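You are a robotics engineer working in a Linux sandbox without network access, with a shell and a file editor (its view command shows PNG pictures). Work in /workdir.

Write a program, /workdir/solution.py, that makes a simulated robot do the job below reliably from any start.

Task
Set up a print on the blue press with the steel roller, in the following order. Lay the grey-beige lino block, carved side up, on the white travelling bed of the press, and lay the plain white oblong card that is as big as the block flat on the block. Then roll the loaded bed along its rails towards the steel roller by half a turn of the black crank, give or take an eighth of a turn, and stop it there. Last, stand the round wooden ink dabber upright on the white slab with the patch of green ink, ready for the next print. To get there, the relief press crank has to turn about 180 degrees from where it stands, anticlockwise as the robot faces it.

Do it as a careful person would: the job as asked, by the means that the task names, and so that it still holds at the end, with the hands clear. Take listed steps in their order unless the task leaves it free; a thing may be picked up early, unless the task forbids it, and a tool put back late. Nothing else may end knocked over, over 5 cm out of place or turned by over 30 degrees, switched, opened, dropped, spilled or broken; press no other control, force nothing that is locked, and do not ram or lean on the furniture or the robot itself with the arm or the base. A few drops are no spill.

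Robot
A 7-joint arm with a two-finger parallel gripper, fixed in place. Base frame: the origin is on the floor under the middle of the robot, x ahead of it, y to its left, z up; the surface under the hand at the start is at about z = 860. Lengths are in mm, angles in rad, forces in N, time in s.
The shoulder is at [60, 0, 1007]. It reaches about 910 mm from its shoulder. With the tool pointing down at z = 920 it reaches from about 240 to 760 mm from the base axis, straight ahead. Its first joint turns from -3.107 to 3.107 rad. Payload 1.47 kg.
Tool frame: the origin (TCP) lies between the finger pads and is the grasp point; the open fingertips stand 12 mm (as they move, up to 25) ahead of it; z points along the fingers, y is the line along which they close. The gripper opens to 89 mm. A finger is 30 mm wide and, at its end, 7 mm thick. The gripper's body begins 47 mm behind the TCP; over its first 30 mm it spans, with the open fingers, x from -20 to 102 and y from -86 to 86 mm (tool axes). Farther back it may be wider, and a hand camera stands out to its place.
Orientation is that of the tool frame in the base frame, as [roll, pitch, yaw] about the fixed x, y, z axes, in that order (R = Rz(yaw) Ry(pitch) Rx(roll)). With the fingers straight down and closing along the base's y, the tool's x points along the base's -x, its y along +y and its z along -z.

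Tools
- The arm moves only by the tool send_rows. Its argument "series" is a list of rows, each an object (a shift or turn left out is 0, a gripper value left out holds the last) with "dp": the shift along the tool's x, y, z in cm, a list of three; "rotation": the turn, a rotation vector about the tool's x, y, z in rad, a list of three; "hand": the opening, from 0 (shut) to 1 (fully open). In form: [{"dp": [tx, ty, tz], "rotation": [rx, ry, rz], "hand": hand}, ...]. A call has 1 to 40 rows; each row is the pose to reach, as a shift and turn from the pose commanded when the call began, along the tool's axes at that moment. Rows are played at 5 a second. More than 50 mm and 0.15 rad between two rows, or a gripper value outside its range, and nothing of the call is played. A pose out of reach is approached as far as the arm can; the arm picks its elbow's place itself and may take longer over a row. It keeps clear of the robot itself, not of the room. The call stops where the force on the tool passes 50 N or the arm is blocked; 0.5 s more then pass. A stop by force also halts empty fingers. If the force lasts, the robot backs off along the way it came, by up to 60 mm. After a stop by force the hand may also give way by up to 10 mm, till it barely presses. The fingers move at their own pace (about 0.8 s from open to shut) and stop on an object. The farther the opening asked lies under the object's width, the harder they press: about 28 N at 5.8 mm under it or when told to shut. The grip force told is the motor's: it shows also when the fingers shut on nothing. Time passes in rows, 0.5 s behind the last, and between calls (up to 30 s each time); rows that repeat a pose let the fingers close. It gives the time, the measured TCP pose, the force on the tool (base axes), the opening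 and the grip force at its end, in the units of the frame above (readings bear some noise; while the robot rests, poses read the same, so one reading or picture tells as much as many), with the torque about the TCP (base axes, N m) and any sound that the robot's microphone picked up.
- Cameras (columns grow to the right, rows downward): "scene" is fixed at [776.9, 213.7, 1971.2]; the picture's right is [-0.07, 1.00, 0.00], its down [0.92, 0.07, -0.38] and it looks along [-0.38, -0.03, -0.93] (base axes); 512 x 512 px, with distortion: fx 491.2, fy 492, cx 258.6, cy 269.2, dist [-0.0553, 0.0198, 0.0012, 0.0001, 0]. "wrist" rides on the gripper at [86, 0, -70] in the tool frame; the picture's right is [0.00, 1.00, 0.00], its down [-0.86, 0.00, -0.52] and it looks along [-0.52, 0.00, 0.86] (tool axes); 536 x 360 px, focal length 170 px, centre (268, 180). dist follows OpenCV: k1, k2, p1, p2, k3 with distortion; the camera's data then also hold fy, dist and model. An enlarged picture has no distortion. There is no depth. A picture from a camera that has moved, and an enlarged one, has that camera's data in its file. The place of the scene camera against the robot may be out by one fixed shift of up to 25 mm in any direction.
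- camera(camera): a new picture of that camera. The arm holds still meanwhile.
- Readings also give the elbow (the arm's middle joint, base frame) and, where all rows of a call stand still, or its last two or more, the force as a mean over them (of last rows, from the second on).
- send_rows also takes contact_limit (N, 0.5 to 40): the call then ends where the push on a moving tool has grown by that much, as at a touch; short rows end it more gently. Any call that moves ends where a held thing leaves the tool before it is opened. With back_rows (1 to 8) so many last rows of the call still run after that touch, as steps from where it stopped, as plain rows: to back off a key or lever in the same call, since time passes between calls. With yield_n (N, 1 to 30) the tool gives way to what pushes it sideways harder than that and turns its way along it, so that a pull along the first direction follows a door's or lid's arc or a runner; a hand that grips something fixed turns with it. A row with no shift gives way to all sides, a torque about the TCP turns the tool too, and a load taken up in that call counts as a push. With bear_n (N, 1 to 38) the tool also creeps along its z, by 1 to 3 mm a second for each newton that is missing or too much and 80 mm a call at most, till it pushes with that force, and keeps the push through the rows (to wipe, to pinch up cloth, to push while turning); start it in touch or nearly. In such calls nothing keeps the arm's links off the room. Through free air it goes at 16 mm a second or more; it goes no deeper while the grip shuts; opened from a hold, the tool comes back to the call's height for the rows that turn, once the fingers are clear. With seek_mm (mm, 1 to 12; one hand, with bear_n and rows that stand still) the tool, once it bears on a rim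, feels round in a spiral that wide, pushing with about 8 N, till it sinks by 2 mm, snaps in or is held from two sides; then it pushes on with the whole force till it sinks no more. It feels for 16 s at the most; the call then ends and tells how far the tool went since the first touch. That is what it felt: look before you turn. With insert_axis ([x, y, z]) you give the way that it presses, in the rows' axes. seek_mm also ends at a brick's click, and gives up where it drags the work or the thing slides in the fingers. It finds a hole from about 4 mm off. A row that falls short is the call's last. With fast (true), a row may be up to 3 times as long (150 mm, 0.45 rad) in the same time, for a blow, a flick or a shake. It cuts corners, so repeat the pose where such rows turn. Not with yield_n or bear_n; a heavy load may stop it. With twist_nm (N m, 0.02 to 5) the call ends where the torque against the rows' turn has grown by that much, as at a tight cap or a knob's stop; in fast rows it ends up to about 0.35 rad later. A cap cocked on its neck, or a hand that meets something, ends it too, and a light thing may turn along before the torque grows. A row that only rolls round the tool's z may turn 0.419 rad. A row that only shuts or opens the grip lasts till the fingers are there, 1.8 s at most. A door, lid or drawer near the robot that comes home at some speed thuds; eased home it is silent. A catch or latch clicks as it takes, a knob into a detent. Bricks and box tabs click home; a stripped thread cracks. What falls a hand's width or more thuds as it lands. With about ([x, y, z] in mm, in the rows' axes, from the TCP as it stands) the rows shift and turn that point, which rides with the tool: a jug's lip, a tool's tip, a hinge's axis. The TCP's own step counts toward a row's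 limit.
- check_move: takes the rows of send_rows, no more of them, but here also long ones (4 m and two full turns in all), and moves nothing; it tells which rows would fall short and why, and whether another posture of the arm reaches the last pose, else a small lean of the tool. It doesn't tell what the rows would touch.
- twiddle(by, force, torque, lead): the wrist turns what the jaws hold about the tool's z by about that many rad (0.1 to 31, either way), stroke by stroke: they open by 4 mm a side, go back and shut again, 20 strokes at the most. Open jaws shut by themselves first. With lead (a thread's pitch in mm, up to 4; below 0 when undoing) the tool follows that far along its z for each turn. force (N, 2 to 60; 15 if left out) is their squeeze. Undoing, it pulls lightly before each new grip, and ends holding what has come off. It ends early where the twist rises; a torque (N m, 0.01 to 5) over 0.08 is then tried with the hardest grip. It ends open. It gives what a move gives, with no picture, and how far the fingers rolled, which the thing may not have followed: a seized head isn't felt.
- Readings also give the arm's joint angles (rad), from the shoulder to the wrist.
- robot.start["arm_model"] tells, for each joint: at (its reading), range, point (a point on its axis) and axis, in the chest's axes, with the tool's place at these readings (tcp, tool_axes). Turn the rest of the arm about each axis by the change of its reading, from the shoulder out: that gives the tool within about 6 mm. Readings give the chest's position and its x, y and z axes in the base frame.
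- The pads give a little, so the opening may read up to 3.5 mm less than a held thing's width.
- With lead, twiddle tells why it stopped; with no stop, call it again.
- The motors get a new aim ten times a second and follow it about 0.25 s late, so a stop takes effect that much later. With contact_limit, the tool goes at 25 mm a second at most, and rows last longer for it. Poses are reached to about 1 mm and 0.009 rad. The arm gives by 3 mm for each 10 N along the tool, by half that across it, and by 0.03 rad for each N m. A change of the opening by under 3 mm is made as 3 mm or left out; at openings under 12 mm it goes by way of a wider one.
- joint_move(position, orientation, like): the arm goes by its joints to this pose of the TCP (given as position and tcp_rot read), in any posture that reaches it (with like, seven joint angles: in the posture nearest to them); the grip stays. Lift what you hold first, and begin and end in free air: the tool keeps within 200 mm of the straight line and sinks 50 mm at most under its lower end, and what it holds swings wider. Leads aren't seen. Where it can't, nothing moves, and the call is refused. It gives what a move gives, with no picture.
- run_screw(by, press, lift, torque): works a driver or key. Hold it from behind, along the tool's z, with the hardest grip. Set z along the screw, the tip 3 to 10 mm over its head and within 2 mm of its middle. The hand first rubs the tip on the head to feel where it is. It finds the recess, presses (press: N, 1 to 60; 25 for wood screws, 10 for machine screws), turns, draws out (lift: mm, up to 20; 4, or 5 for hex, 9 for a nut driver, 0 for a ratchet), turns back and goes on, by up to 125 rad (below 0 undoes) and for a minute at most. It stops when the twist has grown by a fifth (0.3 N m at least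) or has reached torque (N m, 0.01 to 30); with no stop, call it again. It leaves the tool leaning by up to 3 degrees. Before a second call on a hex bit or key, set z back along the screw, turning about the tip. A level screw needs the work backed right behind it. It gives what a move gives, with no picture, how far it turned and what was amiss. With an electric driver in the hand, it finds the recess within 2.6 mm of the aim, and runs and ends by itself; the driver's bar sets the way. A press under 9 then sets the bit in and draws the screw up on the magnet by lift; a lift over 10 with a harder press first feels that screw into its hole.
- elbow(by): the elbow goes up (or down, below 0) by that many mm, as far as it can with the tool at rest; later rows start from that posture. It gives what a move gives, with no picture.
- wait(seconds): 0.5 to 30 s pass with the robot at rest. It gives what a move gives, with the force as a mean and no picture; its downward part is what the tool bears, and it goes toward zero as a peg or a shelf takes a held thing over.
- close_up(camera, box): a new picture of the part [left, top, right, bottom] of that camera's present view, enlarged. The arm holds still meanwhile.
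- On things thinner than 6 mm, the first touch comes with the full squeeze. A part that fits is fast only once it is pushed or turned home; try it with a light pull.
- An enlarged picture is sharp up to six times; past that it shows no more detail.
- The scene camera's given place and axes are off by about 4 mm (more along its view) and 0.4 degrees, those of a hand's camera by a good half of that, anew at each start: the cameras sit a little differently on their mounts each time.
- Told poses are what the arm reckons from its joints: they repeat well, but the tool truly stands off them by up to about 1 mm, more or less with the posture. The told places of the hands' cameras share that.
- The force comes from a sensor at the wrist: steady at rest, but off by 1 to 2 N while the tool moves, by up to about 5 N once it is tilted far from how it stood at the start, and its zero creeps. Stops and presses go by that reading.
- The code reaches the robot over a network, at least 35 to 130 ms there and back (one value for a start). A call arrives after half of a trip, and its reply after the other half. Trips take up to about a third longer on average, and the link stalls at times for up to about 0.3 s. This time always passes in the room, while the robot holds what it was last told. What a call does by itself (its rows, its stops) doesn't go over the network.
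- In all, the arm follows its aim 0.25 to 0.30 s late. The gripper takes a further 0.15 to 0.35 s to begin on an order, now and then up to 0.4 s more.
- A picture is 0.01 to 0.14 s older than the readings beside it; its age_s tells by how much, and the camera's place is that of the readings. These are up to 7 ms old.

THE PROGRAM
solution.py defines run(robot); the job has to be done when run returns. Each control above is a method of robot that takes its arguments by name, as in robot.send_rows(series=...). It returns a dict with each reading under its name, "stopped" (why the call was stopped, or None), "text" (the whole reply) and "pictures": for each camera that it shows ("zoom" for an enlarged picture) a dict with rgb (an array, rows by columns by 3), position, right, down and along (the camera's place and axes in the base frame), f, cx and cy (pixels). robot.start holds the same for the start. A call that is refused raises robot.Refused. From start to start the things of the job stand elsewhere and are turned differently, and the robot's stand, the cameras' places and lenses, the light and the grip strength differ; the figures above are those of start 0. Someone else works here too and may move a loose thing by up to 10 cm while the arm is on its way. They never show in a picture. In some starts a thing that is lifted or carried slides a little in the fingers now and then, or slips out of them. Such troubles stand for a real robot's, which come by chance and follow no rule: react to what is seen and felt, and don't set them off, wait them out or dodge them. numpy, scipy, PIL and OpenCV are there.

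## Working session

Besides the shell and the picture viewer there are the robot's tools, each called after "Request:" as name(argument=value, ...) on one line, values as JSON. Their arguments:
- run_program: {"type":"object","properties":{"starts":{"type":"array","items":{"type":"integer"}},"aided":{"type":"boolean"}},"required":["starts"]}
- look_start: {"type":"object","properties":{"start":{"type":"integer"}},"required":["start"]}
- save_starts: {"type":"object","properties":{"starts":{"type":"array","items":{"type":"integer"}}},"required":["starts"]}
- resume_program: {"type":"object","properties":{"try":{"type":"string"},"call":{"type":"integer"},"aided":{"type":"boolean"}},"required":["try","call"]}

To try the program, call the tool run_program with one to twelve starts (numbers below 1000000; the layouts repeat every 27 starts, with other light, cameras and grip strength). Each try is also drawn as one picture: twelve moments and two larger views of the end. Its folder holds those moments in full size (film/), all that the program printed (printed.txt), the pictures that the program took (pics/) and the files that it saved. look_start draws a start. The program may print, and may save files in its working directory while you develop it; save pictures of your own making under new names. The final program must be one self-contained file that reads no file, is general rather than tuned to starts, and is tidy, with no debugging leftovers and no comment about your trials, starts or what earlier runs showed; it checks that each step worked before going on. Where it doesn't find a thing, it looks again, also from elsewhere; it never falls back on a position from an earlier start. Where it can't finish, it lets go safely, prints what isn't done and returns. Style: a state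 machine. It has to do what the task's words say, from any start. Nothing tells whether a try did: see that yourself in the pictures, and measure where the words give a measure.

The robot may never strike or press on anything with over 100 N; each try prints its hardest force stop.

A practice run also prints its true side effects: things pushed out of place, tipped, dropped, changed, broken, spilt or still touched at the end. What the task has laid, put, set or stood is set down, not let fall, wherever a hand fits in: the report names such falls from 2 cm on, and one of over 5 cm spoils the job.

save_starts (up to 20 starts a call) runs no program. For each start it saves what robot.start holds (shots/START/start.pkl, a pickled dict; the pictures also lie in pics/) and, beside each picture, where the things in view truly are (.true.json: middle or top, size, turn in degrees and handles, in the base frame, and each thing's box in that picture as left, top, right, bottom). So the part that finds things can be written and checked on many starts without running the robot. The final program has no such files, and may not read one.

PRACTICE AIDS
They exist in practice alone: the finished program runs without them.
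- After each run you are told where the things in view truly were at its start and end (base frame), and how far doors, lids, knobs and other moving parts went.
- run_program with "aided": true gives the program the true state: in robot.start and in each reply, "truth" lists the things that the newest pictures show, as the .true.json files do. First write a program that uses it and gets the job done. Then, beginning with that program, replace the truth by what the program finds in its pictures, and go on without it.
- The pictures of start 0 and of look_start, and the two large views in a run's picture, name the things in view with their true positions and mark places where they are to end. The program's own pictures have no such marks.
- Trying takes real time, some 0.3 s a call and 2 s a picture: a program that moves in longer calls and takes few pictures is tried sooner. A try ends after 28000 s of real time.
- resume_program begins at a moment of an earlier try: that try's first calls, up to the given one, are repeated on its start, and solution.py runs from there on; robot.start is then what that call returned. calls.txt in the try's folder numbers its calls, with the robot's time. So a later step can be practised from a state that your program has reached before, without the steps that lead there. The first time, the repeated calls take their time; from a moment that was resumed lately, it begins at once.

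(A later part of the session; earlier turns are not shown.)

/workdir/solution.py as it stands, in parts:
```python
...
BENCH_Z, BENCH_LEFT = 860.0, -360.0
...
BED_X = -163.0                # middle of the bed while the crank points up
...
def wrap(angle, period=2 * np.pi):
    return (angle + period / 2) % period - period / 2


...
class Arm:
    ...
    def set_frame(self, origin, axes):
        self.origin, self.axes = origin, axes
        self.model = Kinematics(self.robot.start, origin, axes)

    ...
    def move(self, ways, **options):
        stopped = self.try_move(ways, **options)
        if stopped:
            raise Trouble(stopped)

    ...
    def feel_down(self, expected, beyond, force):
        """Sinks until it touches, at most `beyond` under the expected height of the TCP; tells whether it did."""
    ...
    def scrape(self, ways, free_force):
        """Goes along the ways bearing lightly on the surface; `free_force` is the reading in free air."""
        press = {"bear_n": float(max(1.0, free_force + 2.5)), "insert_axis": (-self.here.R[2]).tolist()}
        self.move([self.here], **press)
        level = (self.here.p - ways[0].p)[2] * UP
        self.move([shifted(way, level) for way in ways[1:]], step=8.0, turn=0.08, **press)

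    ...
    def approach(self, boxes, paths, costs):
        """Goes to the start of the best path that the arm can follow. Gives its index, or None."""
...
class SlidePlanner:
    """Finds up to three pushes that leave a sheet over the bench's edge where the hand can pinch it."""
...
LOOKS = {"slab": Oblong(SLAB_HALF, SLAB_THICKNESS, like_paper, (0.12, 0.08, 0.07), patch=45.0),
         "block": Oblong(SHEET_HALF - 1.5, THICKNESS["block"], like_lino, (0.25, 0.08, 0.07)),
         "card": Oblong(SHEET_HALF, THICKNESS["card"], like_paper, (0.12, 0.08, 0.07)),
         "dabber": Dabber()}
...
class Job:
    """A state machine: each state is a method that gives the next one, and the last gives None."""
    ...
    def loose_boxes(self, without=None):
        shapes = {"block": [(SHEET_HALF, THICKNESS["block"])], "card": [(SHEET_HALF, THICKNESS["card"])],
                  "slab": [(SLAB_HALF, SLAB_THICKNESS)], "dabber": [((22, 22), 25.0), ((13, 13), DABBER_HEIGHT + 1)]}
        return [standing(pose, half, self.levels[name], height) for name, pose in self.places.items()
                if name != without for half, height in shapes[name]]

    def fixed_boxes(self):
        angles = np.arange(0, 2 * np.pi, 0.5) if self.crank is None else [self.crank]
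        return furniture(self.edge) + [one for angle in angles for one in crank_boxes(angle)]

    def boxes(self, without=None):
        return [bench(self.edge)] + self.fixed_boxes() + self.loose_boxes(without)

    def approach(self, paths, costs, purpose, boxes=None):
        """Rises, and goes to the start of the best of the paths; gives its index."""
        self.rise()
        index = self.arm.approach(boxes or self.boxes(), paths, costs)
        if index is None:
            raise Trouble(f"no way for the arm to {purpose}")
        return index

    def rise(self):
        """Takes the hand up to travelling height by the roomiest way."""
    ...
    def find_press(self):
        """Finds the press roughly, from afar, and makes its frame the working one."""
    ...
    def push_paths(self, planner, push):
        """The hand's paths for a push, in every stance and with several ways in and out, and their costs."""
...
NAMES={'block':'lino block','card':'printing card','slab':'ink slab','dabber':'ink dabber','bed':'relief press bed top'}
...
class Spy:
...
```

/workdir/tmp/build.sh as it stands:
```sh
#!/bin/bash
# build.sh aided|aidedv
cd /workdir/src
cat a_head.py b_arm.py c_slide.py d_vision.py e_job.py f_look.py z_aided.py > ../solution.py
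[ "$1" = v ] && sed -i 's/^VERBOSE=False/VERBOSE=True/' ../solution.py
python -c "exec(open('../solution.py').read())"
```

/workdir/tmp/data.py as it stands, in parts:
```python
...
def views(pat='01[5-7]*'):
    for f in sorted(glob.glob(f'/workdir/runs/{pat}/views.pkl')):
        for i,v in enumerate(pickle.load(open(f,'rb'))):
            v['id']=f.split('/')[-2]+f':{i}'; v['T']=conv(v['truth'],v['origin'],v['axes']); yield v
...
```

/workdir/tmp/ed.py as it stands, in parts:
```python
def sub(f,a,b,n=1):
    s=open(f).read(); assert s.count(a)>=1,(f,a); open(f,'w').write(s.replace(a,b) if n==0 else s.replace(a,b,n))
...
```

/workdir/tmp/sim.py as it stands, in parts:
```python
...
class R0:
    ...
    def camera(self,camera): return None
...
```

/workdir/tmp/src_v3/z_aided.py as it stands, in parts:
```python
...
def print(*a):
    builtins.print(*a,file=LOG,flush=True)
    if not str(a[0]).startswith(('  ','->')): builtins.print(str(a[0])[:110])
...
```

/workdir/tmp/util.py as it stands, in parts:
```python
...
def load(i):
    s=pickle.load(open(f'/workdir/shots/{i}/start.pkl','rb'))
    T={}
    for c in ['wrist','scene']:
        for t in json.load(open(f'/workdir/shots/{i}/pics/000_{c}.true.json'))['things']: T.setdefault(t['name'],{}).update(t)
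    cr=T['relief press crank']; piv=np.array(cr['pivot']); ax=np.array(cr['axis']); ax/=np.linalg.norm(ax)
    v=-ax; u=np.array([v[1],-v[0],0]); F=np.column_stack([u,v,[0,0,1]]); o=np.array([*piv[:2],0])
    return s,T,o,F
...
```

```bash
cd /workdir; for r in runs/031_*; do echo == $r; grep -n -A14 "DROP step 0" $r/log.txt | cut -c1-170; done; ls runs/031_start2026; cat tmp/vm.py tmp/off.py
```

```text
== runs/031_start2026
13:DROP step 0 u 0.62 at [-180.6 -235.9 1016.1]
14-lay_sheet: the held thing left the tool
15-   grip 44 44.0 0.1
16--> survey_bench (step 0, t=106)
17-  bench True dabber [-331.  -213.5    0. ] z860 err [ 0.7 -0.5 -0. ] z860 t0 edge -378.5
18-  edge -378.5 slab [ 198.9 -205.9   54.4] z860 err [-1.2  0.5  0.5] z860 t0 | block [-166.4 -153.1   -2. ] z860 err [1.2 0.7 0.1] z860 t170 | card [-130.2 -289.8    0.
19-  bench True block [-168.5 -151.9   -1.7] z860 err [-0.9  1.9  0.3] z860 t170 edge -378.5
20--> slide_sheet (step 0, t=120)
21-slide_sheet: no push brings the block to the edge
22-   grip 89 88.8 0.0
23--> survey_bench (step 0, t=124)
24-  bench True dabber [-331.  -213.4    0. ] z860 err [ 0.7 -0.4 -0. ] z860 t0 edge -378.5
25-  edge -378.5 slab [ 199.2 -206.    54.4] z860 err [-0.8  0.5  0.4] z860 t0 | block [-166.7 -153.4   -2. ] z860 err [0.8 0.4 0.1] z860 t170 | card [-130.3 -289.8    0.
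26-  bench True block [-168.3 -152.    -1.5] z860 err [-0.7  1.8  0.5] z860 t170 edge -378.4
27--> slide_sheet (step 0, t=140)
== runs/031_start2028
17:DROP step 0 u 0.97 at [-181.3  -45.9 1036.5]
18-lay_sheet: the held thing left the tool
19-   grip 44 43.7 0.1
20--> survey_bench (step 0, t=136)
21-  bench False block - z860 edge -377.0
22-   grip 89 88.8 0.0
23-Not finished (the block is nowhere to be seen): the block is not laid on the bed; the card is not laid on the block; the crank is not turned by half a turn; the dabber
== runs/031_start2030
17:DROP step 0 u 0.49 at [-192.2 -259.9  961. ]
18-lay_sheet: the held thing left the tool
19-   grip 44 44.1 0.0
20--> survey_bench (step 0, t=141)
21-  bench True dabber [-311. -146.    0.] z860 err [ 1.9 -1.6  0. ] z860 t0 edge -376.8
22-  edge -376.8 slab [ 344.1 -242.9  -60.9] z860 err [-0.9  0.5  0.2] z860 t0 | block [-128.9 -271.3    3.4] z860 err [1.2 0.3 0.5] z860 t1 | card [-209.5 -304.2   36.2]
23-  bench True block [-129.7 -272.9    3.4] z860 err [ 0.3 -1.2  0.5] z860 t1 edge -377.0
24--> slide_sheet (step 0, t=170)
25-slide_sheet: no push brings the block to the edge
26-   grip 89 88.8 0.0
27--> survey_bench (step 0, t=174)
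28-  bench True dabber [-311.  -146.1    0. ] z860 err [ 1.9 -1.7  0. ] z860 t0 edge -377.0
29-  edge -377.0 slab [ 344.  -242.7  -60.9] z860 err [-0.9  0.7  0.1] z860 t0 | block [-129.7 -270.7    3.2] z860 err [0.3 1.  0.3] z860 t1 | card [-209.8 -303.9   36.3]
30-  bench True block [-129.9 -272.6    3.6] z860 err [ 0.2 -0.9  0.7] z860 t1 edge -376.9
31--> slide_sheet (step 0, t=190)
== runs/031_start2032
17:DROP step 0 u 0.11 at [  68.2 -300.1  954.5]
18-lay_sheet: the held thing left the tool
19-   grip 44 44.1 0.1
20--> survey_bench (step 0, t=135)
21-  bench True dabber [-288.  -166.8    0. ] z860 err [-0.1 -1.4  0. ] z860 t0 edge -380.6
22-  edge -380.6 slab [ 274.3 -182.9  -85. ] z860 err [0.2 1.2 0.3] z860 t0 | block [  76.  -335.1   -4. ] z860 err [-0.2  0.1  0.2] z860 t0 | card [-131.4 -289.2    0.5]
23-  bench True block [  76.4 -335.4   -4.5] z860 err [ 0.2 -0.2 -0.2] z860 t0 edge -380.8
24--> slide_sheet (step 0, t=152)
25-   approach 6/60 q [-0.2  0.1  0.1  1.9 -0.   1.1 -0.8]
26-   feel True 0.6
27-  bench True block [  74.8 -365.6   -4.5] z860 err [ 0.8 -0.  -0.3] z860 t0 edge -380.8
28--> lay_sheet (step 0, t=179)
29-   approach 9/16 q [-0.4 -0.3 -0.4  2.5  0.9  1.1 -0.5]
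30-   grip 0 5.5 27.0
31-   feel True 7.6
== runs/031_start2034
17:DROP step 0 u 0.71 at [-192.  -208.  1038.6]
18-lay_sheet: the held thing left the tool
19-   grip 44 43.9 0.1
20--> survey_bench (step 0, t=122)
21-  bench True dabber [-284.  -208.9    0. ] z860 err [ 1.3 -1.8  0. ] z860 t0 edge -378.7
22-  edge -378.7 slab [ 300.7 -309.6   68.2] z860 err [-1.4 -0.2  0.3] z860 t0 | block [-168.6 -203.    -1.6] z860 err [-0.7 -1.4 -0.5] z860 t1 | card [-131.1 -290.     0
23-  bench True block [-168.2 -201.8   -1.6] z860 err [-0.3 -0.2 -0.5] z860 t1 edge -378.6
24--> slide_sheet (step 0, t=138)
25-slide_sheet: no push brings the block to the edge
26-   grip 89 88.8 0.0
27--> survey_bench (step 0, t=141)
28-  bench True dabber [-284.  -208.7    0. ] z860 err [ 1.3 -1.7  0. ] z860 t0 edge -378.6
29-  edge -378.6 slab [ 300.4 -309.2   68.2] z860 err [-1.7  0.2  0.3] z860 t0 | block [-168.7 -202.6   -1.4] z860 err [-0.8 -1.  -0.3] z860 t1 | card [-131.2 -289.7    0
30-  bench True block [-168.3 -201.7   -1.7] z860 err [-0.4 -0.1 -0.5] z860 t1 edge -378.5
31--> slide_sheet (step 0, t=153)
== runs/031_start2036
17:DROP step 0 u 0.32 at [  11.8 -240.9 1039.5]
18-lay_sheet: the held thing left the tool
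19-   grip 44 43.9 0.0
20--> survey_bench (step 0, t=120)
21-  bench False block - z860 edge -378.1
22-   grip 89 88.8 0.1
23-Not finished (the block is nowhere to be seen): the block is not laid on the bed; the card is not laid on the block; the crank is not turned by half a turn; the dabber
== runs/031_start2038
25:DROP step 0 u 0.28 at [   1.8 -219.5  965.7]
26-lay_sheet: the held thing left the tool
27-   grip 44 44.0 0.1
28--> survey_bench (step 0, t=179)
29-  bench False block - z860 edge -379.3
30-   grip 89 88.4 0.0
31-Not finished (the block is nowhere to be seen): the block is not laid on the bed; the card is not laid on the block; the crank is not turned by half a turn; the dabber
== runs/031_start2051
21:DROP step 0 u 0.43 at [-143.2 -289.   966.5]
22-lay_sheet: the held thing left the tool
23-   grip 44 43.9 0.1
24--> survey_bench (step 0, t=151)
25-  bench True dabber [-313.  -176.8    0. ] z860 err [ 0.4 -0.7  0. ] z860 t0 edge -378.8
26-  edge -378.8 slab [ 304.2 -296.1  -45.4] z860 err [-0.5 -0.7 -0.5] z860 t0 | block [-161.4 -282.4   -0.2] z860 err [ 0.9 -0.4 -0.3] z861 t0 | card [-134.9 -287.5   -1
27-  bench True block [-161.3 -281.8   -0.5] z860 err [ 1.   0.2 -0.6] z861 t0 edge -378.9
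28--> slide_sheet (step 0, t=166)
29-slide_sheet: no push brings the block to the edge
30-   grip 89 88.9 0.1
31--> survey_bench (step 0, t=170)
32-  bench True dabber [-313.  -175.8    0. ] z860 err [0.4 0.3 0. ] z860 t0 edge -378.9
33-  edge -378.9 slab [ 304.  -296.1  -45.2] z860 err [-0.8 -0.7 -0.3] z860 t0 | block [-161.4 -282.5   -0.2] z860 err [ 0.9 -0.6 -0.3] z861 t0 | card [-134.9 -287.5   -1
34-  bench True block [-161.2 -281.8   -0.3] z860 err [ 1.1  0.2 -0.4] z861 t0 edge -378.9
35--> slide_sheet (step 0, t=184)
calls.txt
film
film.png
log.txt
pics
printed.txt
solution.py
views.pkl
import sys,pickle,cv2,numpy as np
# vm.py out cols scale run:idx,idx ...
out,cols,sc=sys.argv[1],int(sys.argv[2]),float(sys.argv[3]); ims=[]
for a in sys.argv[4:]:
    r,_,ix=a.partition(':'); V=pickle.load(open(f'/workdir/runs/{r}/views.pkl','rb'))
    for i in (map(int,ix.split(',')) if ix else range(len(V))):
        im=cv2.resize(np.ascontiguousarray(V[i]['pic']['rgb'][...,::-1]),None,fx=sc,fy=sc,interpolation=cv2.INTER_AREA if sc<1 else cv2.INTER_CUBIC)
        cv2.putText(im,f'{r[-3:]}:{i}',(3,14),0,0.5,(0,0,255),1); ims.append(im)
h=max(i.shape[0] for i in ims); w=max(i.shape[1] for i in ims)
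M=np.zeros((-(-len(ims)//cols)*h,cols*w,3),np.uint8)
for n,im in enumerate(ims): M[n//cols*h:n//cols*h+im.shape[0],n%cols*w:n%cols*w+im.shape[1]]=im
cv2.imwrite(out,M)
import sys,pickle; sys.path.insert(0,'/workdir/tmp')
import numpy as np
exec(''.join(open(f'/workdir/src/{f}.py').read() for f in ['a_head','b_arm','c_slide','d_vision','e_job','f_look']))
np.set_printoptions(precision=1,suppress=True,linewidth=200)
class R0:
    class Refused(Exception): pass
def job(run,i=-1):
    n=int(run.split('start')[1])%27
    r=R0(); r.start=pickle.load(open(f'/workdir/shots/{n}/start.pkl','rb'))
    v=pickle.load(open(f'/workdir/runs/{run}/views.pkl','rb'))[i]
    j=Job(r); j.arm.set_frame(v['origin'],v['axes']); j.places=dict(v['places']); j.levels={k:BENCH_Z for k in LOOKS}; j.edges=[v['edge']]; j.crank=j.crank_start=0.; j.bed_x=BED_X; j.step=v['step']
    return j
```

```bash
cd /workdir; grep -l "left the tool" runs/*/log.txt runs/*/printed.txt 2>/dev/null | head -40; for r in runs/0[12]*_start46 runs/030_start46 runs/*_start1112; do echo == $r; grep -B6 -A4 "left" $r/log.txt 2>/dev/null| cut -c1-170 | head -30; done
```

```text
runs/017_start46/log.txt
runs/020_start1112/log.txt
runs/022_start1109/log.txt
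runs/022_start1113/log.txt
runs/022_start1115/log.txt
runs/022_start1117/log.txt
runs/022_start1121/log.txt
runs/030_start46/log.txt
runs/031_start2026/log.txt
runs/031_start2028/log.txt
runs/031_start2030/log.txt
runs/031_start2032/log.txt
runs/031_start2034/log.txt
runs/031_start2036/log.txt
runs/031_start2038/log.txt
runs/031_start2051/log.txt
runs/010_start23/printed.txt
runs/017_start46/printed.txt
runs/020_start1112/printed.txt
runs/022_start1109/printed.txt
runs/022_start1113/printed.txt
runs/022_start1115/printed.txt
runs/022_start1117/printed.txt
runs/022_start1121/printed.txt
runs/030_start46/printed.txt
runs/031_start2026/printed.txt
runs/031_start2028/printed.txt
runs/031_start2030/printed.txt
runs/031_start2032/printed.txt
runs/031_start2034/printed.txt
runs/031_start2036/printed.txt
runs/031_start2038/printed.txt
runs/031_start2051/printed.txt
== runs/017_start46
   move t=30 [   4.2 -196.9  888.6] err [ 0.4 -0.1  4.5] f [-0.8 -1.6  1. ] gap 35.6 stopped in row 9: the force on the tool changed by as much a 
  see block [  77.8 -364.9] 24.0 z [860.0, 866.0] tilt 0 off [-0.8  0.1] -0.0
-> lay_sheet (step 0, t=44) 
   approach 12/16 q [-0.6  0.2  0.1  1.5  0.8  1.6 -0.2] 
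  see block [  77.8 -364.9] 24.0 z [860.0, 866.0] tilt 0 off [0. 0.] 0.0
   grip (0.0,) 5.6 26.7 
   move t=63 [-192.8 -233.4 1019.1] err [   0.2 -215.9  -19.2] f [-1.7 -1.9 -0.5] gap 0.0 stopped in row 22: the held thing left the tool; the command 
lay_sheet: stopped in row 22: the held thing left the tool; the commanded pose is now the measured one
   grip (44.0,) 43.6 0.1 
  see block [-167.6 -198.7] -4.0 z [860.0, 867.0] tilt 1 
-> slide_sheet (step 0, t=73) 
   approach 4/20 q [0.3 0.4 0.1 1.  0.3 1.8 1.3] 
== runs/030_start46
   approach 6/60 q [ 0.3  0.3  0.1  1.7 -0.   1.1 -0.4]
   feel True 0.1
  bench True card [-112.1 -360.7   22.3] z860 err [-0.2 -0.1  0.5] z860 t0 edge -379.6
-> lay_sheet (step 1, t=222)
   approach 8/16 q [ 0.  -0.3 -0.3  2.5  0.9  1.1 -0.5]
   grip 0 0.7 22.9
   move t=241 [-193.6 -288.1 1030.9] err [   0.9 -242.7   -5.2] f [-1.6 -1.9 -0.8] gap 0.0 stopped in row 12: the held thing left the tool; the command
lay_sheet: stopped in row 12: the held thing left the tool; the commanded pose is now the measured one
   grip 44 43.9 0.0
  bench True card [-174.  -244.3    1.5] z860 err [-1.1 -0.6 -0.3] z860 t0 edge -377.3
-> slide_sheet (step 1, t=255)
   approach 18/60 q [ 0.2  0.1  0.2  2.1  0.2  0.6 -0.5]
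== runs/020_start1112
   approach 20/60 q [ 0.  -0.3 -0.7  2.6  0.   0.5 -0.7]
   feel True -0.1
  bench True card [  94.6 -357.7   23.9] z860 err [-0.8  1.1 -0.1] z860 t0 edge -380.2
-> lay_sheet (step 1, t=245)
   approach 9/16 q [-0.1 -0.9 -1.1  2.6  0.1  0.9 -0. ]
   grip 0 0.8 23.2
   move t=264 [-172.1 -264.   965.3] err [  22.2 -240.8  -74.2] f [-0.5  0.3  0.3] gap 0.0 stopped in row 17: the held thing left the tool; the command
lay_sheet: stopped in row 17: the held thing left the tool; the commanded pose is now the measured one
   grip 44 44.0 0.0
  bench True card [ -91.2 -246.4   -0.2] z860 err [-0.8  1.3 -0.1] z860 t0 edge -378.8
-> slide_sheet (step 1, t=278)
   approach 18/60 q [-0.1 -0.2 -0.1  2.4  0.1  0.6 -0.2]
--
-> check_sheet (step 1, t=368)
-> find_crank (step 2, t=368)
  crank -0 bed -162.7 frame err [ 1.7 -0.7] -0.0 true crank 0.0
-> turn_crank (step 2, t=373)
   approach 3/6 q [ 0.4 -0.7 -0.7  2.5 -0.3  0.4 -0.2]
   grip 21 23.2 16.6
   move t=388 [ -51.9 -159.4  907. ] err [-51.4   0.2   8.1] f [ 2.  -0.8  0.9] gap 22.8 stopped in row 26: the held thing left the tool; the command
   grip 44 43.6 0.0
turn_crank: stopped in row 26: the held thing left the tool; the commanded pose is now the measured one
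-> find_crank (step 2, t=392)
  crank 141 bed -94.0 frame err [ 1.7 -0.7] -0.0 true crank 141.3
-> turn_crank (step 2, t=398)
   approach 3/6 q [ 0.6 -0.4 -0.8  2.8  0.5 -0.2 -0.8]
```

```bash
cd /workdir; ls runs/031_start2026/film; python - <<'E'
import cv2,glob,numpy as np,pickle
ims=[]
for r in sorted(glob.glob('runs/031_*')):
    V=pickle.load(open(r+'/views.pkl','rb'))
    k=[i for i,v in enumerate(V) if 'survey_bench' in v['calls']]
    # first survey view after the drop
    j=[i for n,i in enumerate(k) if n and i-k[n-1]>1][0]
    im=np.ascontiguousarray(V[j]['pic']['rgb'][...,::-1]); im=cv2.resize(im[20:300,80:460],None,fx=1.3,fy=1.3,interpolation=cv2.INTER_CUBIC)
    cv2.putText(im,r[-4:]+f':{j}',(3,14),0,0.5,(0,0,255),1); ims.append(im)
    t=V[j]['truth'].get('lino block'); print(r,j,t and (t['centre'],t['tilt'],t['foot_top_z']))
M=np.vstack([np.hstack(ims[i:i+3]+[np.zeros_like(ims[0])]*(3-len(ims[i:i+3]))) for i in range(0,8,3)])
cv2.imwrite('tmp/a.png',M)
E
```

```text
00_0s.png
01_12s.png
02_30s.png
03_54s.png
04_72s.png
05_92s.png
06_109s.png
07_131s.png
08_156s.png
09_182s.png
10_215s.png
11_251s.png
runs/031_start2026 13 ([572.0, 229.0, 871.0], 170, [860.0, 882.0])
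runs/031_start2028 14 ([618.0, -193.0, 949.0], 0, [946.0, 952.0])
runs/031_start2030 15 ([447.0, -32.0, 864.0], 1, [860.0, 867.0])
runs/031_start2032 15 ([512.0, -108.0, 863.0], 0, [860.0, 866.0])
runs/031_start2034 14 ([467.0, 265.0, 863.0], 1, [860.0, 867.0])
runs/031_start2036 14 ([549.0, 119.0, 876.0], 168, [860.0, 892.0])
runs/031_start2038 18 ([504.0, 175.0, 905.0], 90, [860.0, 950.0])
runs/031_start2051 16 ([388.0, 252.0, 864.0], 0, [861.0, 867.0])
```

View /workdir/tmp/a.png

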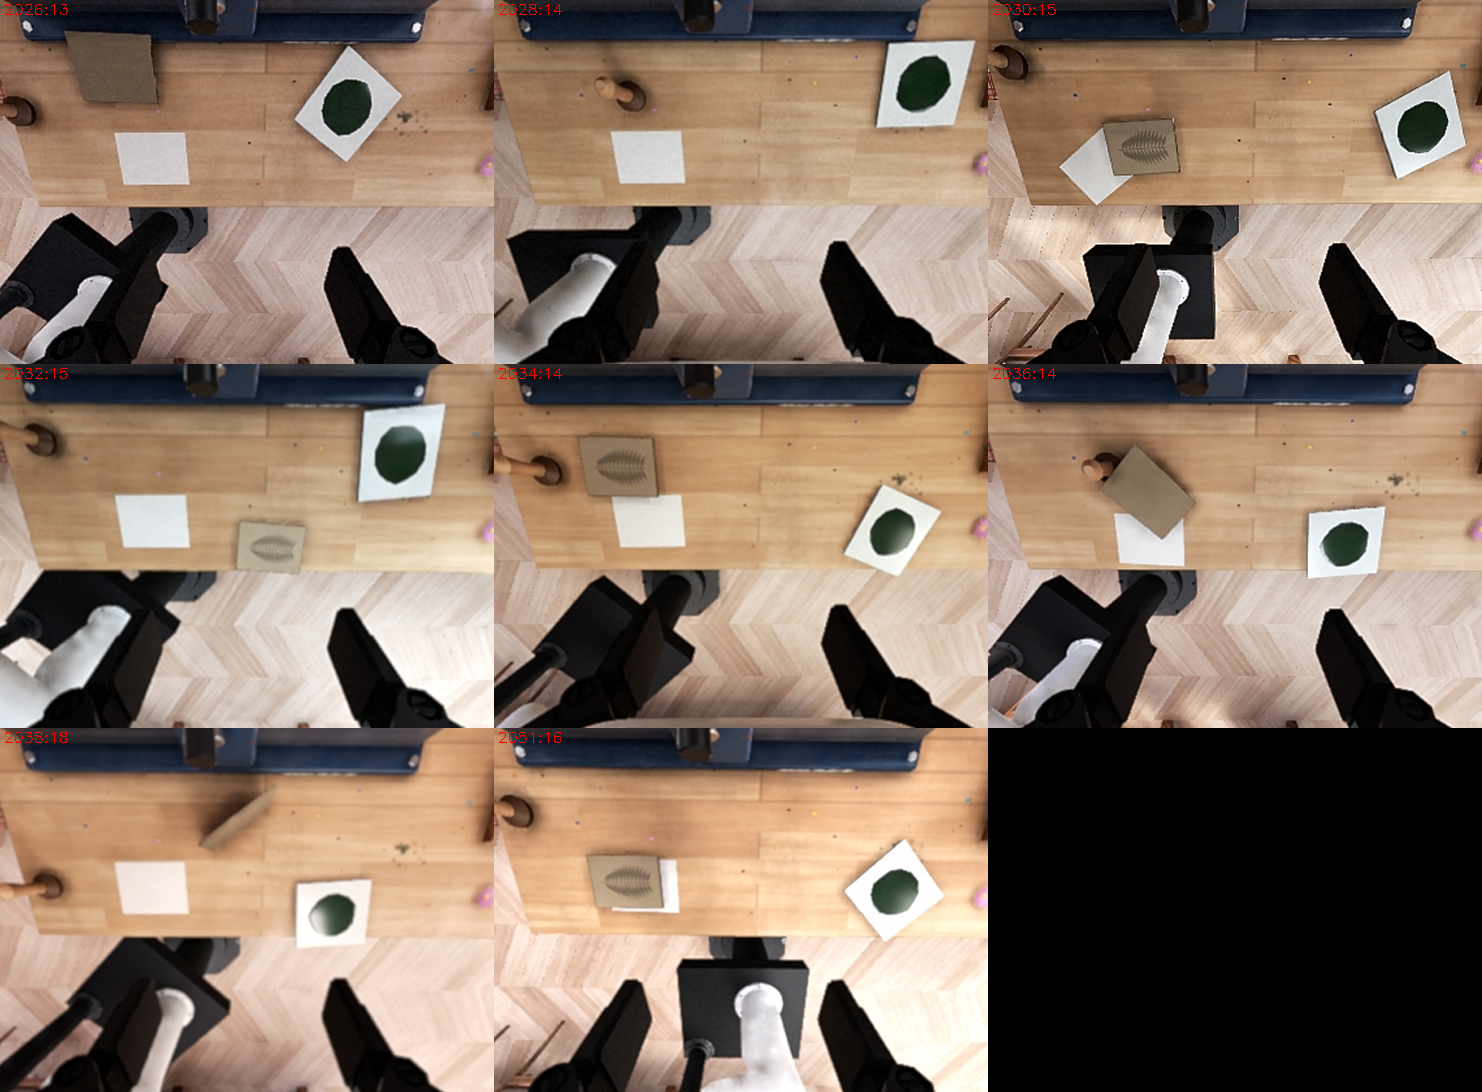

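```bash
cd /workdir; cat tmp/z_probe3.py; cat tmp/rep.sh tmp/ed.py; grep -n "" runs/031_start2051/calls.txt | sed -n 1,200p | cut -c1-110 | awk 'NR>55 && NR<100'; sed -n 15,40p runs/031_start2051/log.txt | cut -c1-250
```

```text
import numpy as np
from scipy.spatial.transform import Rotation
def run(robot):
    r=robot.start
    R=Rotation.from_euler('xyz',r['tcp_rot']).as_matrix()
    p0=np.array(r['position'])
    a=R[:,0]*[1,1,0]; a/=-np.linalg.norm(a)
    def go(ds):
        nonlocal r
        R=Rotation.from_euler('xyz',r['tcp_rot']).as_matrix()
        r=robot.send_rows(series=[{'dp':(R.T@(p0+s*a+[0,0,z]-r['position'])/10).tolist()} for s,z in ds+ds[-1:]])
        c=robot.camera(camera='wrist')
        T={t['name']:t for t in c['truth']}
        k,b=T.get('printing card'),T.get('lino block')
        print(ds[-1],k and (k['centre'],k['tilt']),b and b['centre'])
    go([(0,1.5),(3,1.5),(6,1.5)])
    #STROKE
#!/bin/bash
# rep.sh run-prefix : short digest of the logs
for d in /workdir/runs/$1*; do echo "== $(basename $d)"; grep -E "camera|crank -?[0-9]|bed (True|False)|False|MOVED|move t=|refused|^[A-Za-z]|dabber \[.*z868|approach None" $d/log.txt | grep -v "^  edge" | cut -c1-170; done
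def sub(f,a,b,n=1):
    s=open(f).read(); assert s.count(a)>=1,(f,a); open(f,'w').write(s.replace(a,b) if n==0 else s.replace(a,b,n))
def between(f,a,b,new):
    s=open(f).read(); i=s.index(a); k=s.index(b,i) if b else len(s); open(f,'w').write(s[:i]+new+s[k:])
A,B,C,D,E,F,Z=['/workdir/src/'+f+'.py' for f in 'a_head b_arm c_slide d_vision e_job f_look z_aided'.split()]
56:56 81.0 s send_rows
57:57 84.1 s send_rows
58:58 86.1 s send_rows
59:59 89.2 s send_rows
60:60 91.5 s joint_move
61:61 91.5 s check_move
62:62 93.2 s send_rows
63:63 93.2 s camera
64:64 95.7 s send_rows
65:65 99.1 s joint_move
66:66 99.2 s check_move
67:67 101.8 s send_rows
68:68 104.4 s send_rows
69:69 106.9 s send_rows
70:70 107.0 s camera
71:71 108.2 s send_rows
72:72 114.4 s send_rows
73:73 116.5 s send_rows
74:74 119.3 s send_rows
75:75 122.6 s joint_move
76:76 122.6 s check_move
77:77 124.7 s send_rows
78:78 124.7 s camera
79:79 127.6 s send_rows
80:80 129.4 s joint_move
81:81 129.6 s check_move
82:82 132.0 s send_rows
83:83 133.8 s send_rows
84:84 133.9 s camera
85:85 137.9 s send_rows
86:86 139.5 s send_rows
87:87 143.3 s send_rows
88:88 144.7 s send_rows
89:89 146.5 s send_rows
90:90 148.6 s send_rows
91:91 151.0 s send_rows
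92:92 153.1 s joint_move
93:93 153.1 s check_move
94:94 154.9 s send_rows
95:95 155.0 s camera
96:96 157.7 s joint_move
97:97 157.8 s check_move
98:98 160.2 s send_rows
99:99 160.3 s camera
   approach 28/60 q [ 1.1 -0.9 -0.5  2.9 -1.1  1.2 -1.2]
   feel True -0.4
  bench True block [ -18.2 -359.5  -38.1] z860 err [ 0.9 -0.8 -0.2] z860 t0 edge -378.8
-> lay_sheet (step 0, t=125)
   approach 0/8 q [ 1.2 -0.7  0.2  2.8 -0.7  1.5  0.6]
   grip 0 5.8 26.7
DROP step 0 u 0.43 at [-143.2 -289.   966.5]
lay_sheet: the held thing left the tool
   grip 44 43.9 0.1
-> survey_bench (step 0, t=151)
  bench True dabber [-313.  -176.8    0. ] z860 err [ 0.4 -0.7  0. ] z860 t0 edge -378.8
  edge -378.8 slab [ 304.2 -296.1  -45.4] z860 err [-0.5 -0.7 -0.5] z860 t0 | block [-161.4 -282.4   -0.2] z860 err [ 0.9 -0.4 -0.3] z861 t0 | card [-134.9 -287.5   -1.5] z860 err [ 0.4  0.4 -0.6] z860 t0 | dabber [-313.  -176.8    0. ] z860 err [ 0.
  bench True block [-161.3 -281.8   -0.5] z860 err [ 1.   0.2 -0.6] z861 t0 edge -378.9
-> slide_sheet (step 0, t=166)
slide_sheet: no push brings the block to the edge
   grip 89 88.9 0.1
-> survey_bench (step 0, t=170)
  bench True dabber [-313.  -175.8    0. ] z860 err [0.4 0.3 0. ] z860 t0 edge -378.9
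  edge -378.9 slab [ 304.  -296.1  -45.2] z860 err [-0.8 -0.7 -0.3] z860 t0 | block [-161.4 -282.5   -0.2] z860 err [ 0.9 -0.6 -0.3] z861 t0 | card [-134.9 -287.5   -1.5] z860 err [ 0.4  0.4 -0.6] z860 t0 | dabber [-313.  -175.8    0. ] z860 err [0.4
  bench True block [-161.2 -281.8   -0.3] z860 err [ 1.1  0.2 -0.4] z861 t0 edge -378.9
-> slide_sheet (step 0, t=184)
slide_sheet: no push brings the block to the edge
   grip 89 88.9 0.0
-> survey_bench (step 0, t=188)
  bench True dabber [-313.  -175.9    0. ] z860 err [0.4 0.3 0. ] z860 t0 edge -378.9
  edge -378.9 slab [ 303.9 -295.6  -45.3] z860 err [-0.8 -0.2 -0.4] z860 t0 | block [-161.4 -282.4   -0.2] z860 err [ 0.9 -0.4 -0.2] z861 t0 | card [-134.9 -287.5   -1.5] z860 err [ 0.4  0.4 -0.6] z860 t0 | dabber [-313.  -175.9    0. ] z860 err [0.4
```

```bash
cd /workdir; cat > tmp/mkres.py <<'E'
# mkres.py RUN body.py [view index] : builds solution.py that resumes with the frame of RUN; body defines go(job)
import sys,pickle,subprocess,numpy as np
run,body=sys.argv[1:3]; i=int(sys.argv[3]) if len(sys.argv)>3 else -1
n=int(run.split('start')[1])
import os
if not os.path.exists(f'/workdir/shots/{n}/start.pkl'): n%=27
S=pickle.load(open(f'/workdir/shots/{n}/start.pkl','rb'))
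v=pickle.load(open(f'/workdir/runs/{run}/views.pkl','rb'))[i]
subprocess.run('bash /workdir/tmp/build.sh',shell=True,check=True)
def L(x):
    if isinstance(x,dict): return {k:L(y) for k,y in x.items()}
    return np.asarray(x).tolist()
keep={k:L(S[k]) for k in ('arm_model','chest axes','chest position')}
open('/workdir/solution.py','a').write(f'''
def run(robot):
    for k,x in {keep!r}.items():
        if k not in robot.start: robot.start[k]=x
    spy=Spy(robot); j=spy.job=Job(spy)
    j.arm.set_frame(np.array({L(v['origin'])}),np.array({L(v['axes'])})); j.arm.camera_error=np.array({L(v['error'])}); j.arm.gap=robot.start['finger_gap']
    j.places={{k:np.array(x) for k,x in {L(v['places'])}.items()}}; j.levels={{k:BENCH_Z for k in LOOKS}}; j.edges=[{float(v['edge'])}]; j.crank=j.crank_start=0.; j.bed_x=BED_X; j.step={v['step']}
    try: go(j)
    finally: pickle.dump(spy.pics,open('views.pkl','wb'))
def truth(j):
    j.robot.camera(camera='scene'); j.robot.camera(camera='wrist'); a=j.arm; out=[]
    for n in ('block','card','dabber'):
        t=j.robot.T.get(NAMES[n])
        if t: out.append(f"{{n}} {{np.r_[(a.axes.T@(np.array(t['centre'])-a.origin))[:2],wrap(t['yaw']-np.degrees(np.arctan2(a.axes[1,0],a.axes[0,0])),180)]}} z{{t['foot_top_z']}} t{{t['tilt']}}")
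    print('T '+' | '.join(out[:2]))
def carry_on(j,state):
    j.find_press=lambda: state
    j.find_press.__name__='resume'
    j.run()
'''+open(body).read())
E
cat > tmp/p1.py <<'E'
def go(j):
    arm=j.arm
    planner=SlidePlanner('block',j.fixed_boxes(),[b for n,b in zip(j.places,j.loose_boxes()) if 0],j.edge,None)
    card=j.places.pop('card')
    push=(2,1e-6,95.)
    paths,costs=j.push_paths(planner,push)
    j.rise(); index=arm.approach(j.boxes('block'),paths,costs)
    way_in, stroke, way_out = paths[index][:3], paths[index][3:-4], paths[index][-4:]
    arm.move(way_in[1:]); free=arm.reply['ft_force'][2]
    arm.feel_down(stroke[0].p[2],5.,3.); truth(j)
    for a,b in((0,3),(2,5),(4,7),(6,10)):
        arm.scrape(stroke[a:b],free+PRESS); print('F',arm.reply['ft_force']); truth(j)
    arm.move(way_out); truth(j)
PRESS=0.
E
python tmp/mkres.py 031_start2051 tmp/p1.py
```

```text
(no output)
```

Request:
resume_program(try="031_start2051", call=99, aided=true)

```text
start 2051: the program crashed; ended at 160 s after 0 calls; force stops 0; side effects: none; picture: runs/032_start2051/film.png
truly, at the start (base frame, mm): lino block middle [464.0, -13.0, 863.0], turned -93.0 degrees; relief press bed top top [670.0, 253.0, 946.0], turned -90.0 degrees; printing card middle [380.0, 220.0, 860.0], turned -89.0 degrees; relief press crank middle [662.0, 90.0, 984.0], turned to 0.0 degrees (shut 0.0, open 667.0); ink dabber middle [494.0, 403.0, 907.0], turned -121.0 degrees; ink slab middle [374.0, -215.0, 864.0], turned -135.0 degrees; flower press screw middle [530.0, -440.0, 1033.0], turned to 0.0 degrees (shut 0.0, open 1440.0); cosmos blossom middle [370.0, -380.0, 862.0], turned 0.0 degrees
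truly, at the end (base frame, mm): lino block middle [388.0, 252.0, 864.0], turned -90.0 degrees; relief press bed top top [670.0, 253.0, 946.0], turned -90.0 degrees; printing card middle [382.0, 225.0, 860.0], turned -91.0 degrees; relief press crank middle [662.0, 90.0, 984.0], turned to 0.0 degrees (shut 0.0, open 667.0); ink dabber middle [494.0, 403.0, 907.0], turned -121.0 degrees; ink slab middle [374.0, -215.0, 864.0], turned -135.0 degrees; relief press bed middle [670.0, 253.0, 940.0], slid to 0.0 (shut 0.0, open 326.0); poster painting middle [670.0, 680.0, 984.0], its own corners [[558.0, 799.0, 984.0], [583.0, 541.0, 983.0], [782.0, 561.0, 984.0], [757.0, 819.0, 983.0]], 100% lying open
truly, parts that move: relief press crank turns from 0 (shut) to 667 (open) degrees: 0 at the start, 0 to 0 on the way, 0 at the end; flower press screw turns from 0 (shut) to 1440 (open) degrees: 0 at the start, 0 to 0 on the way, 0 at the end; relief press bed slides from 0 (shut) to 326 (open) mm: 0 at the start, 0 to 0 on the way, 0 at the end; lino drawer slides from 0 (shut) to 416 (open) mm: 0 at the start, 0 to 0 on the way, 0 at the end; tenth drying rack leaf turns from 0 (shut) to 40 (open) degrees: -0 at the start, -0 to -0 on the way, -0 at the end; ninth drying rack leaf turns from 0 (shut) to 40 (open) degrees: -0 at the start, -0 to -0 on the way, -0 at the end; flower press platen slides from 0 (shut) to 33 (open) mm: 0 at the start, 0 to 0 on the way, 0 at the end; card drawer slides from 0 (shut) to 416 (open) mm: 0 at the start, 0 to 0 on the way, 0 at the end
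Traceback (most recent call last):
  File "solution.py", line 1793, in run
    try: go(j)
         ~~^^^
  File "solution.py", line 1810, in go
    paths,costs=j.push_paths(planner,push)
                ~~~~~~~~~~~~^^^^^^^^^^^^^^
  File "solution.py", line 1319, in push_paths
    track, paths, costs = push_track(self.places[planner.name], side, bend, length, 9), [], []
                                     ~~~~~~~~~~~^^^^^^^^^^^^^^
KeyError: 'block'
```

```bash
cd /workdir; python - <<'E'
exec(open('tmp/ed.py').read())
sub('tmp/mkres.py',"v=pickle.load(open(f'/workdir/runs/{run}/views.pkl','rb'))[i]","V=pickle.load(open(f'/workdir/runs/{run}/views.pkl','rb')); v=dict(V[i]); v['places']={k:x for w in V[:i%len(V)+1] for k,x in w['places'].items()}")
E
python tmp/mkres.py 031_start2051 tmp/p1.py
```

```text
(no output)
```

Request:
resume_program(try="031_start2051", call=99, aided=true)

```text
start 2051: the program ran to its end; ended at 187 s after 27 calls; force stops 0; side effects: none; picture: runs/033_start2051/film.png
truly, at the start (base frame, mm): lino block middle [464.0, -13.0, 863.0], turned -93.0 degrees; relief press bed top top [670.0, 253.0, 946.0], turned -90.0 degrees; printing card middle [380.0, 220.0, 860.0], turned -89.0 degrees; relief press crank middle [662.0, 90.0, 984.0], turned to 0.0 degrees (shut 0.0, open 667.0); ink dabber middle [494.0, 403.0, 907.0], turned -121.0 degrees; ink slab middle [374.0, -215.0, 864.0], turned -135.0 degrees; flower press screw middle [530.0, -440.0, 1033.0], turned to 0.0 degrees (shut 0.0, open 1440.0); cosmos blossom middle [370.0, -380.0, 862.0], turned 0.0 degrees
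truly, at the end (base frame, mm): lino block middle [391.0, 344.0, 864.0], turned -90.0 degrees; relief press bed top top [670.0, 253.0, 946.0], turned -90.0 degrees; printing card middle [384.0, 309.0, 860.0], turned -92.0 degrees; relief press crank middle [662.0, 90.0, 984.0], turned to 0.0 degrees (shut 0.0, open 667.0); ink dabber middle [494.0, 403.0, 907.0], turned -121.0 degrees; ink slab middle [374.0, -215.0, 864.0], turned -135.0 degrees; relief press bed middle [670.0, 253.0, 940.0], slid to 0.0 (shut 0.0, open 326.0)
truly, parts that move: relief press crank turns from 0 (shut) to 667 (open) degrees: 0 at the start, 0 to 0 on the way, 0 at the end; flower press screw turns from 0 (shut) to 1440 (open) degrees: 0 at the start, 0 to 0 on the way, 0 at the end; relief press bed slides from 0 (shut) to 326 (open) mm: 0 at the start, 0 to 0 on the way, 0 at the end
T block [-162.3 -282.     0.1] z[861.0, 867.0] t0 | card [-135.3 -287.9   -0.9] z[860.0, 861.0] t0
F
T block [-174.3 -281.    -0.9] z[861.0, 867.0] t0 | card [-147.3 -287.9   -1.9] z[860.0, 861.0] t0
F
T block [-196.3 -281.     0.1] z[861.0, 867.0] t0 | card [-167.3 -288.    -1.9] z[860.0, 861.0] t0
F
T block [-218.3 -280.     0.1] z[861.0, 867.0] t0 | card [-187.3 -287.    -1.9] z[860.0, 861.0] t0
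F
T block [-255.3 -279.1    0.1] z[861.0, 867.0] t0 | card [-220.3 -286.    -1.9] z[860.0, 861.0] t0
T block [-254.3 -279.1    0.1] z[861.0, 867.0] t0 | card [-219.3 -286.    -1.9] z[860.0, 861.0] t0
```

```bash
cd /workdir; sed -i 's/^PRESS=0./PRESS=12./; s/print(.F.,arm.reply\[.ft_force.\])/print(f"F {arm.reply[chr(102)+chr(116)+chr(95)+chr(102)+chr(111)+chr(114)+chr(99)+chr(101)]}")/' tmp/p1.py; python tmp/mkres.py 031_start2051 tmp/p1.py; cat runs/033_start2051/log.txt
```

```text
   approach 6/60 q [ 0.4 -0.3  0.   2.4  0.   1.   2. ]
   feel True 1.4
T block [-162.3 -282.     0.1] z[861.0, 867.0] t0 | card [-135.3 -287.9   -0.9] z[860.0, 861.0] t0
F [0.7, -1.5, 3.6]
T block [-174.3 -281.    -0.9] z[861.0, 867.0] t0 | card [-147.3 -287.9   -1.9] z[860.0, 861.0] t0
F [0.1, -0.4, 1.2]
T block [-196.3 -281.     0.1] z[861.0, 867.0] t0 | card [-167.3 -288.    -1.9] z[860.0, 861.0] t0
F [0.2, -2.0, 3.6]
T block [-218.3 -280.     0.1] z[861.0, 867.0] t0 | card [-187.3 -287.    -1.9] z[860.0, 861.0] t0
F [0.8, -1.5, 3.4]
T block [-255.3 -279.1    0.1] z[861.0, 867.0] t0 | card [-220.3 -286.    -1.9] z[860.0, 861.0] t0
T block [-254.3 -279.1    0.1] z[861.0, 867.0] t0 | card [-219.3 -286.    -1.9] z[860.0, 861.0] t0
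```

Request:
resume_program(try="031_start2051", call=99, aided=true)

```text
start 2051: the program crashed; ended at 189 s after 25 calls; force stops 0; side effects: none; picture: runs/034_start2051/film.png
truly, at the start (base frame, mm): lino block middle [464.0, -13.0, 863.0], turned -93.0 degrees; relief press bed top top [670.0, 253.0, 946.0], turned -90.0 degrees; printing card middle [380.0, 220.0, 860.0], turned -89.0 degrees; relief press crank middle [662.0, 90.0, 984.0], turned to 0.0 degrees (shut 0.0, open 667.0); ink dabber middle [494.0, 403.0, 907.0], turned -121.0 degrees; ink slab middle [374.0, -215.0, 864.0], turned -135.0 degrees; flower press screw middle [530.0, -440.0, 1033.0], turned to 0.0 degrees (shut 0.0, open 1440.0); cosmos blossom middle [370.0, -380.0, 862.0], turned 0.0 degrees
truly, at the end (base frame, mm): lino block middle [388.0, 351.0, 864.0], turned -90.0 degrees; relief press bed top top [670.0, 253.0, 946.0], turned -90.0 degrees; printing card middle [381.0, 324.0, 860.0], turned -91.0 degrees; relief press crank middle [662.0, 90.0, 984.0], turned to 0.0 degrees (shut 0.0, open 667.0); ink dabber middle [494.0, 403.0, 907.0], turned -121.0 degrees; ink slab middle [374.0, -215.0, 864.0], turned -135.0 degrees; relief press bed middle [670.0, 253.0, 940.0], slid to 0.0 (shut 0.0, open 326.0)
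truly, parts that move: relief press crank turns from 0 (shut) to 667 (open) degrees: 0 at the start, 0 to 0 on the way, 0 at the end; flower press screw turns from 0 (shut) to 1440 (open) degrees: 0 at the start, 0 to 0 on the way, 0 at the end; relief press bed slides from 0 (shut) to 326 (open) mm: 0 at the start, 0 to 0 on the way, 0 at the end
T block [-162.3 -281.     0.1] z[861.0, 867.0] t0 | card [-135.3 -287.9   -0.9] z[860.0, 861.0] t0
F [1.1, -2.9, 12.5]
T block [-180.3 -281.     0.1] z[861.0, 867.0] t0 | card [-153.3 -287.    -0.9] z[860.0, 861.0] t0
F [0.4, -6.2, 14.5]
T block [-202.3 -280.     0.1] z[861.0, 867.0] t0 | card [-175.3 -286.    -0.9] z[860.0, 861.0] t0
F [0.9, -6.1, 14.3]
T block [-227.3 -281.     0.1] z[861.0, 867.0] t0 | card [-200.3 -288.    -0.9] z[860.0, 861.0] t0
F [0.6, -6.2, 14.2]
T block [-262.3 -282.1    0.1] z[861.0, 867.0] t0 | card [-235.3 -288.1   -0.9] z[860.0, 861.0] t0
Traceback (most recent call last):
  File "solution.py", line 1793, in run
    try: go(j)
         ~~^^^
  File "solution.py", line 1817, in go
    arm.move(way_out); truth(j)
    ~~~~~~~~^^^^^^^^^
  File "solution.py", line 412, in move
    raise Trouble(stopped)
<run_path>.Trouble: the arm fell short
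```

```bash
cd /workdir; bash tmp/build.sh; cat tmp/st2.py
```

```text
import sys,glob,re
for pre in sys.argv[1:]:
  for d in sorted(glob.glob(f'/workdir/runs/{pre}*')):
    try: L=open(d+'/log.txt').read().split('\n')
    except: continue
    step=0; blk=None
    for i,l in enumerate(L):
        m=re.search(r'step (\d)',l)
        if m: step=int(m[1])
        if l.startswith('   grip 0 ') and step<2:
            nxt=L[i+1:i+5]; f=[x for x in nxt[:2] if 'feel' in x]; b=[x for x in nxt if x.startswith('  bed True')]
            if f and b:
                nums=[[float(v) for v in g.split()] for g in re.findall(r'(?:card|block) \[([^\]]*)\]',b[0])]
                e=[round(a-c,1) for a,c in zip(nums[0],nums[1] if len(nums)>1 else (-168,0,0))]
                if abs(float(f[0].split()[2]))>2.5 or max(map(abs,e))>4: print(d[-4:],'bc'[step],l.split()[2:],'feel',f[0].split()[2],e, L[i-1].split()[1] )
            else: print(d[-4:],'bc'[step],l.split()[2:],[x[:90] for x in nxt[:1]])
```

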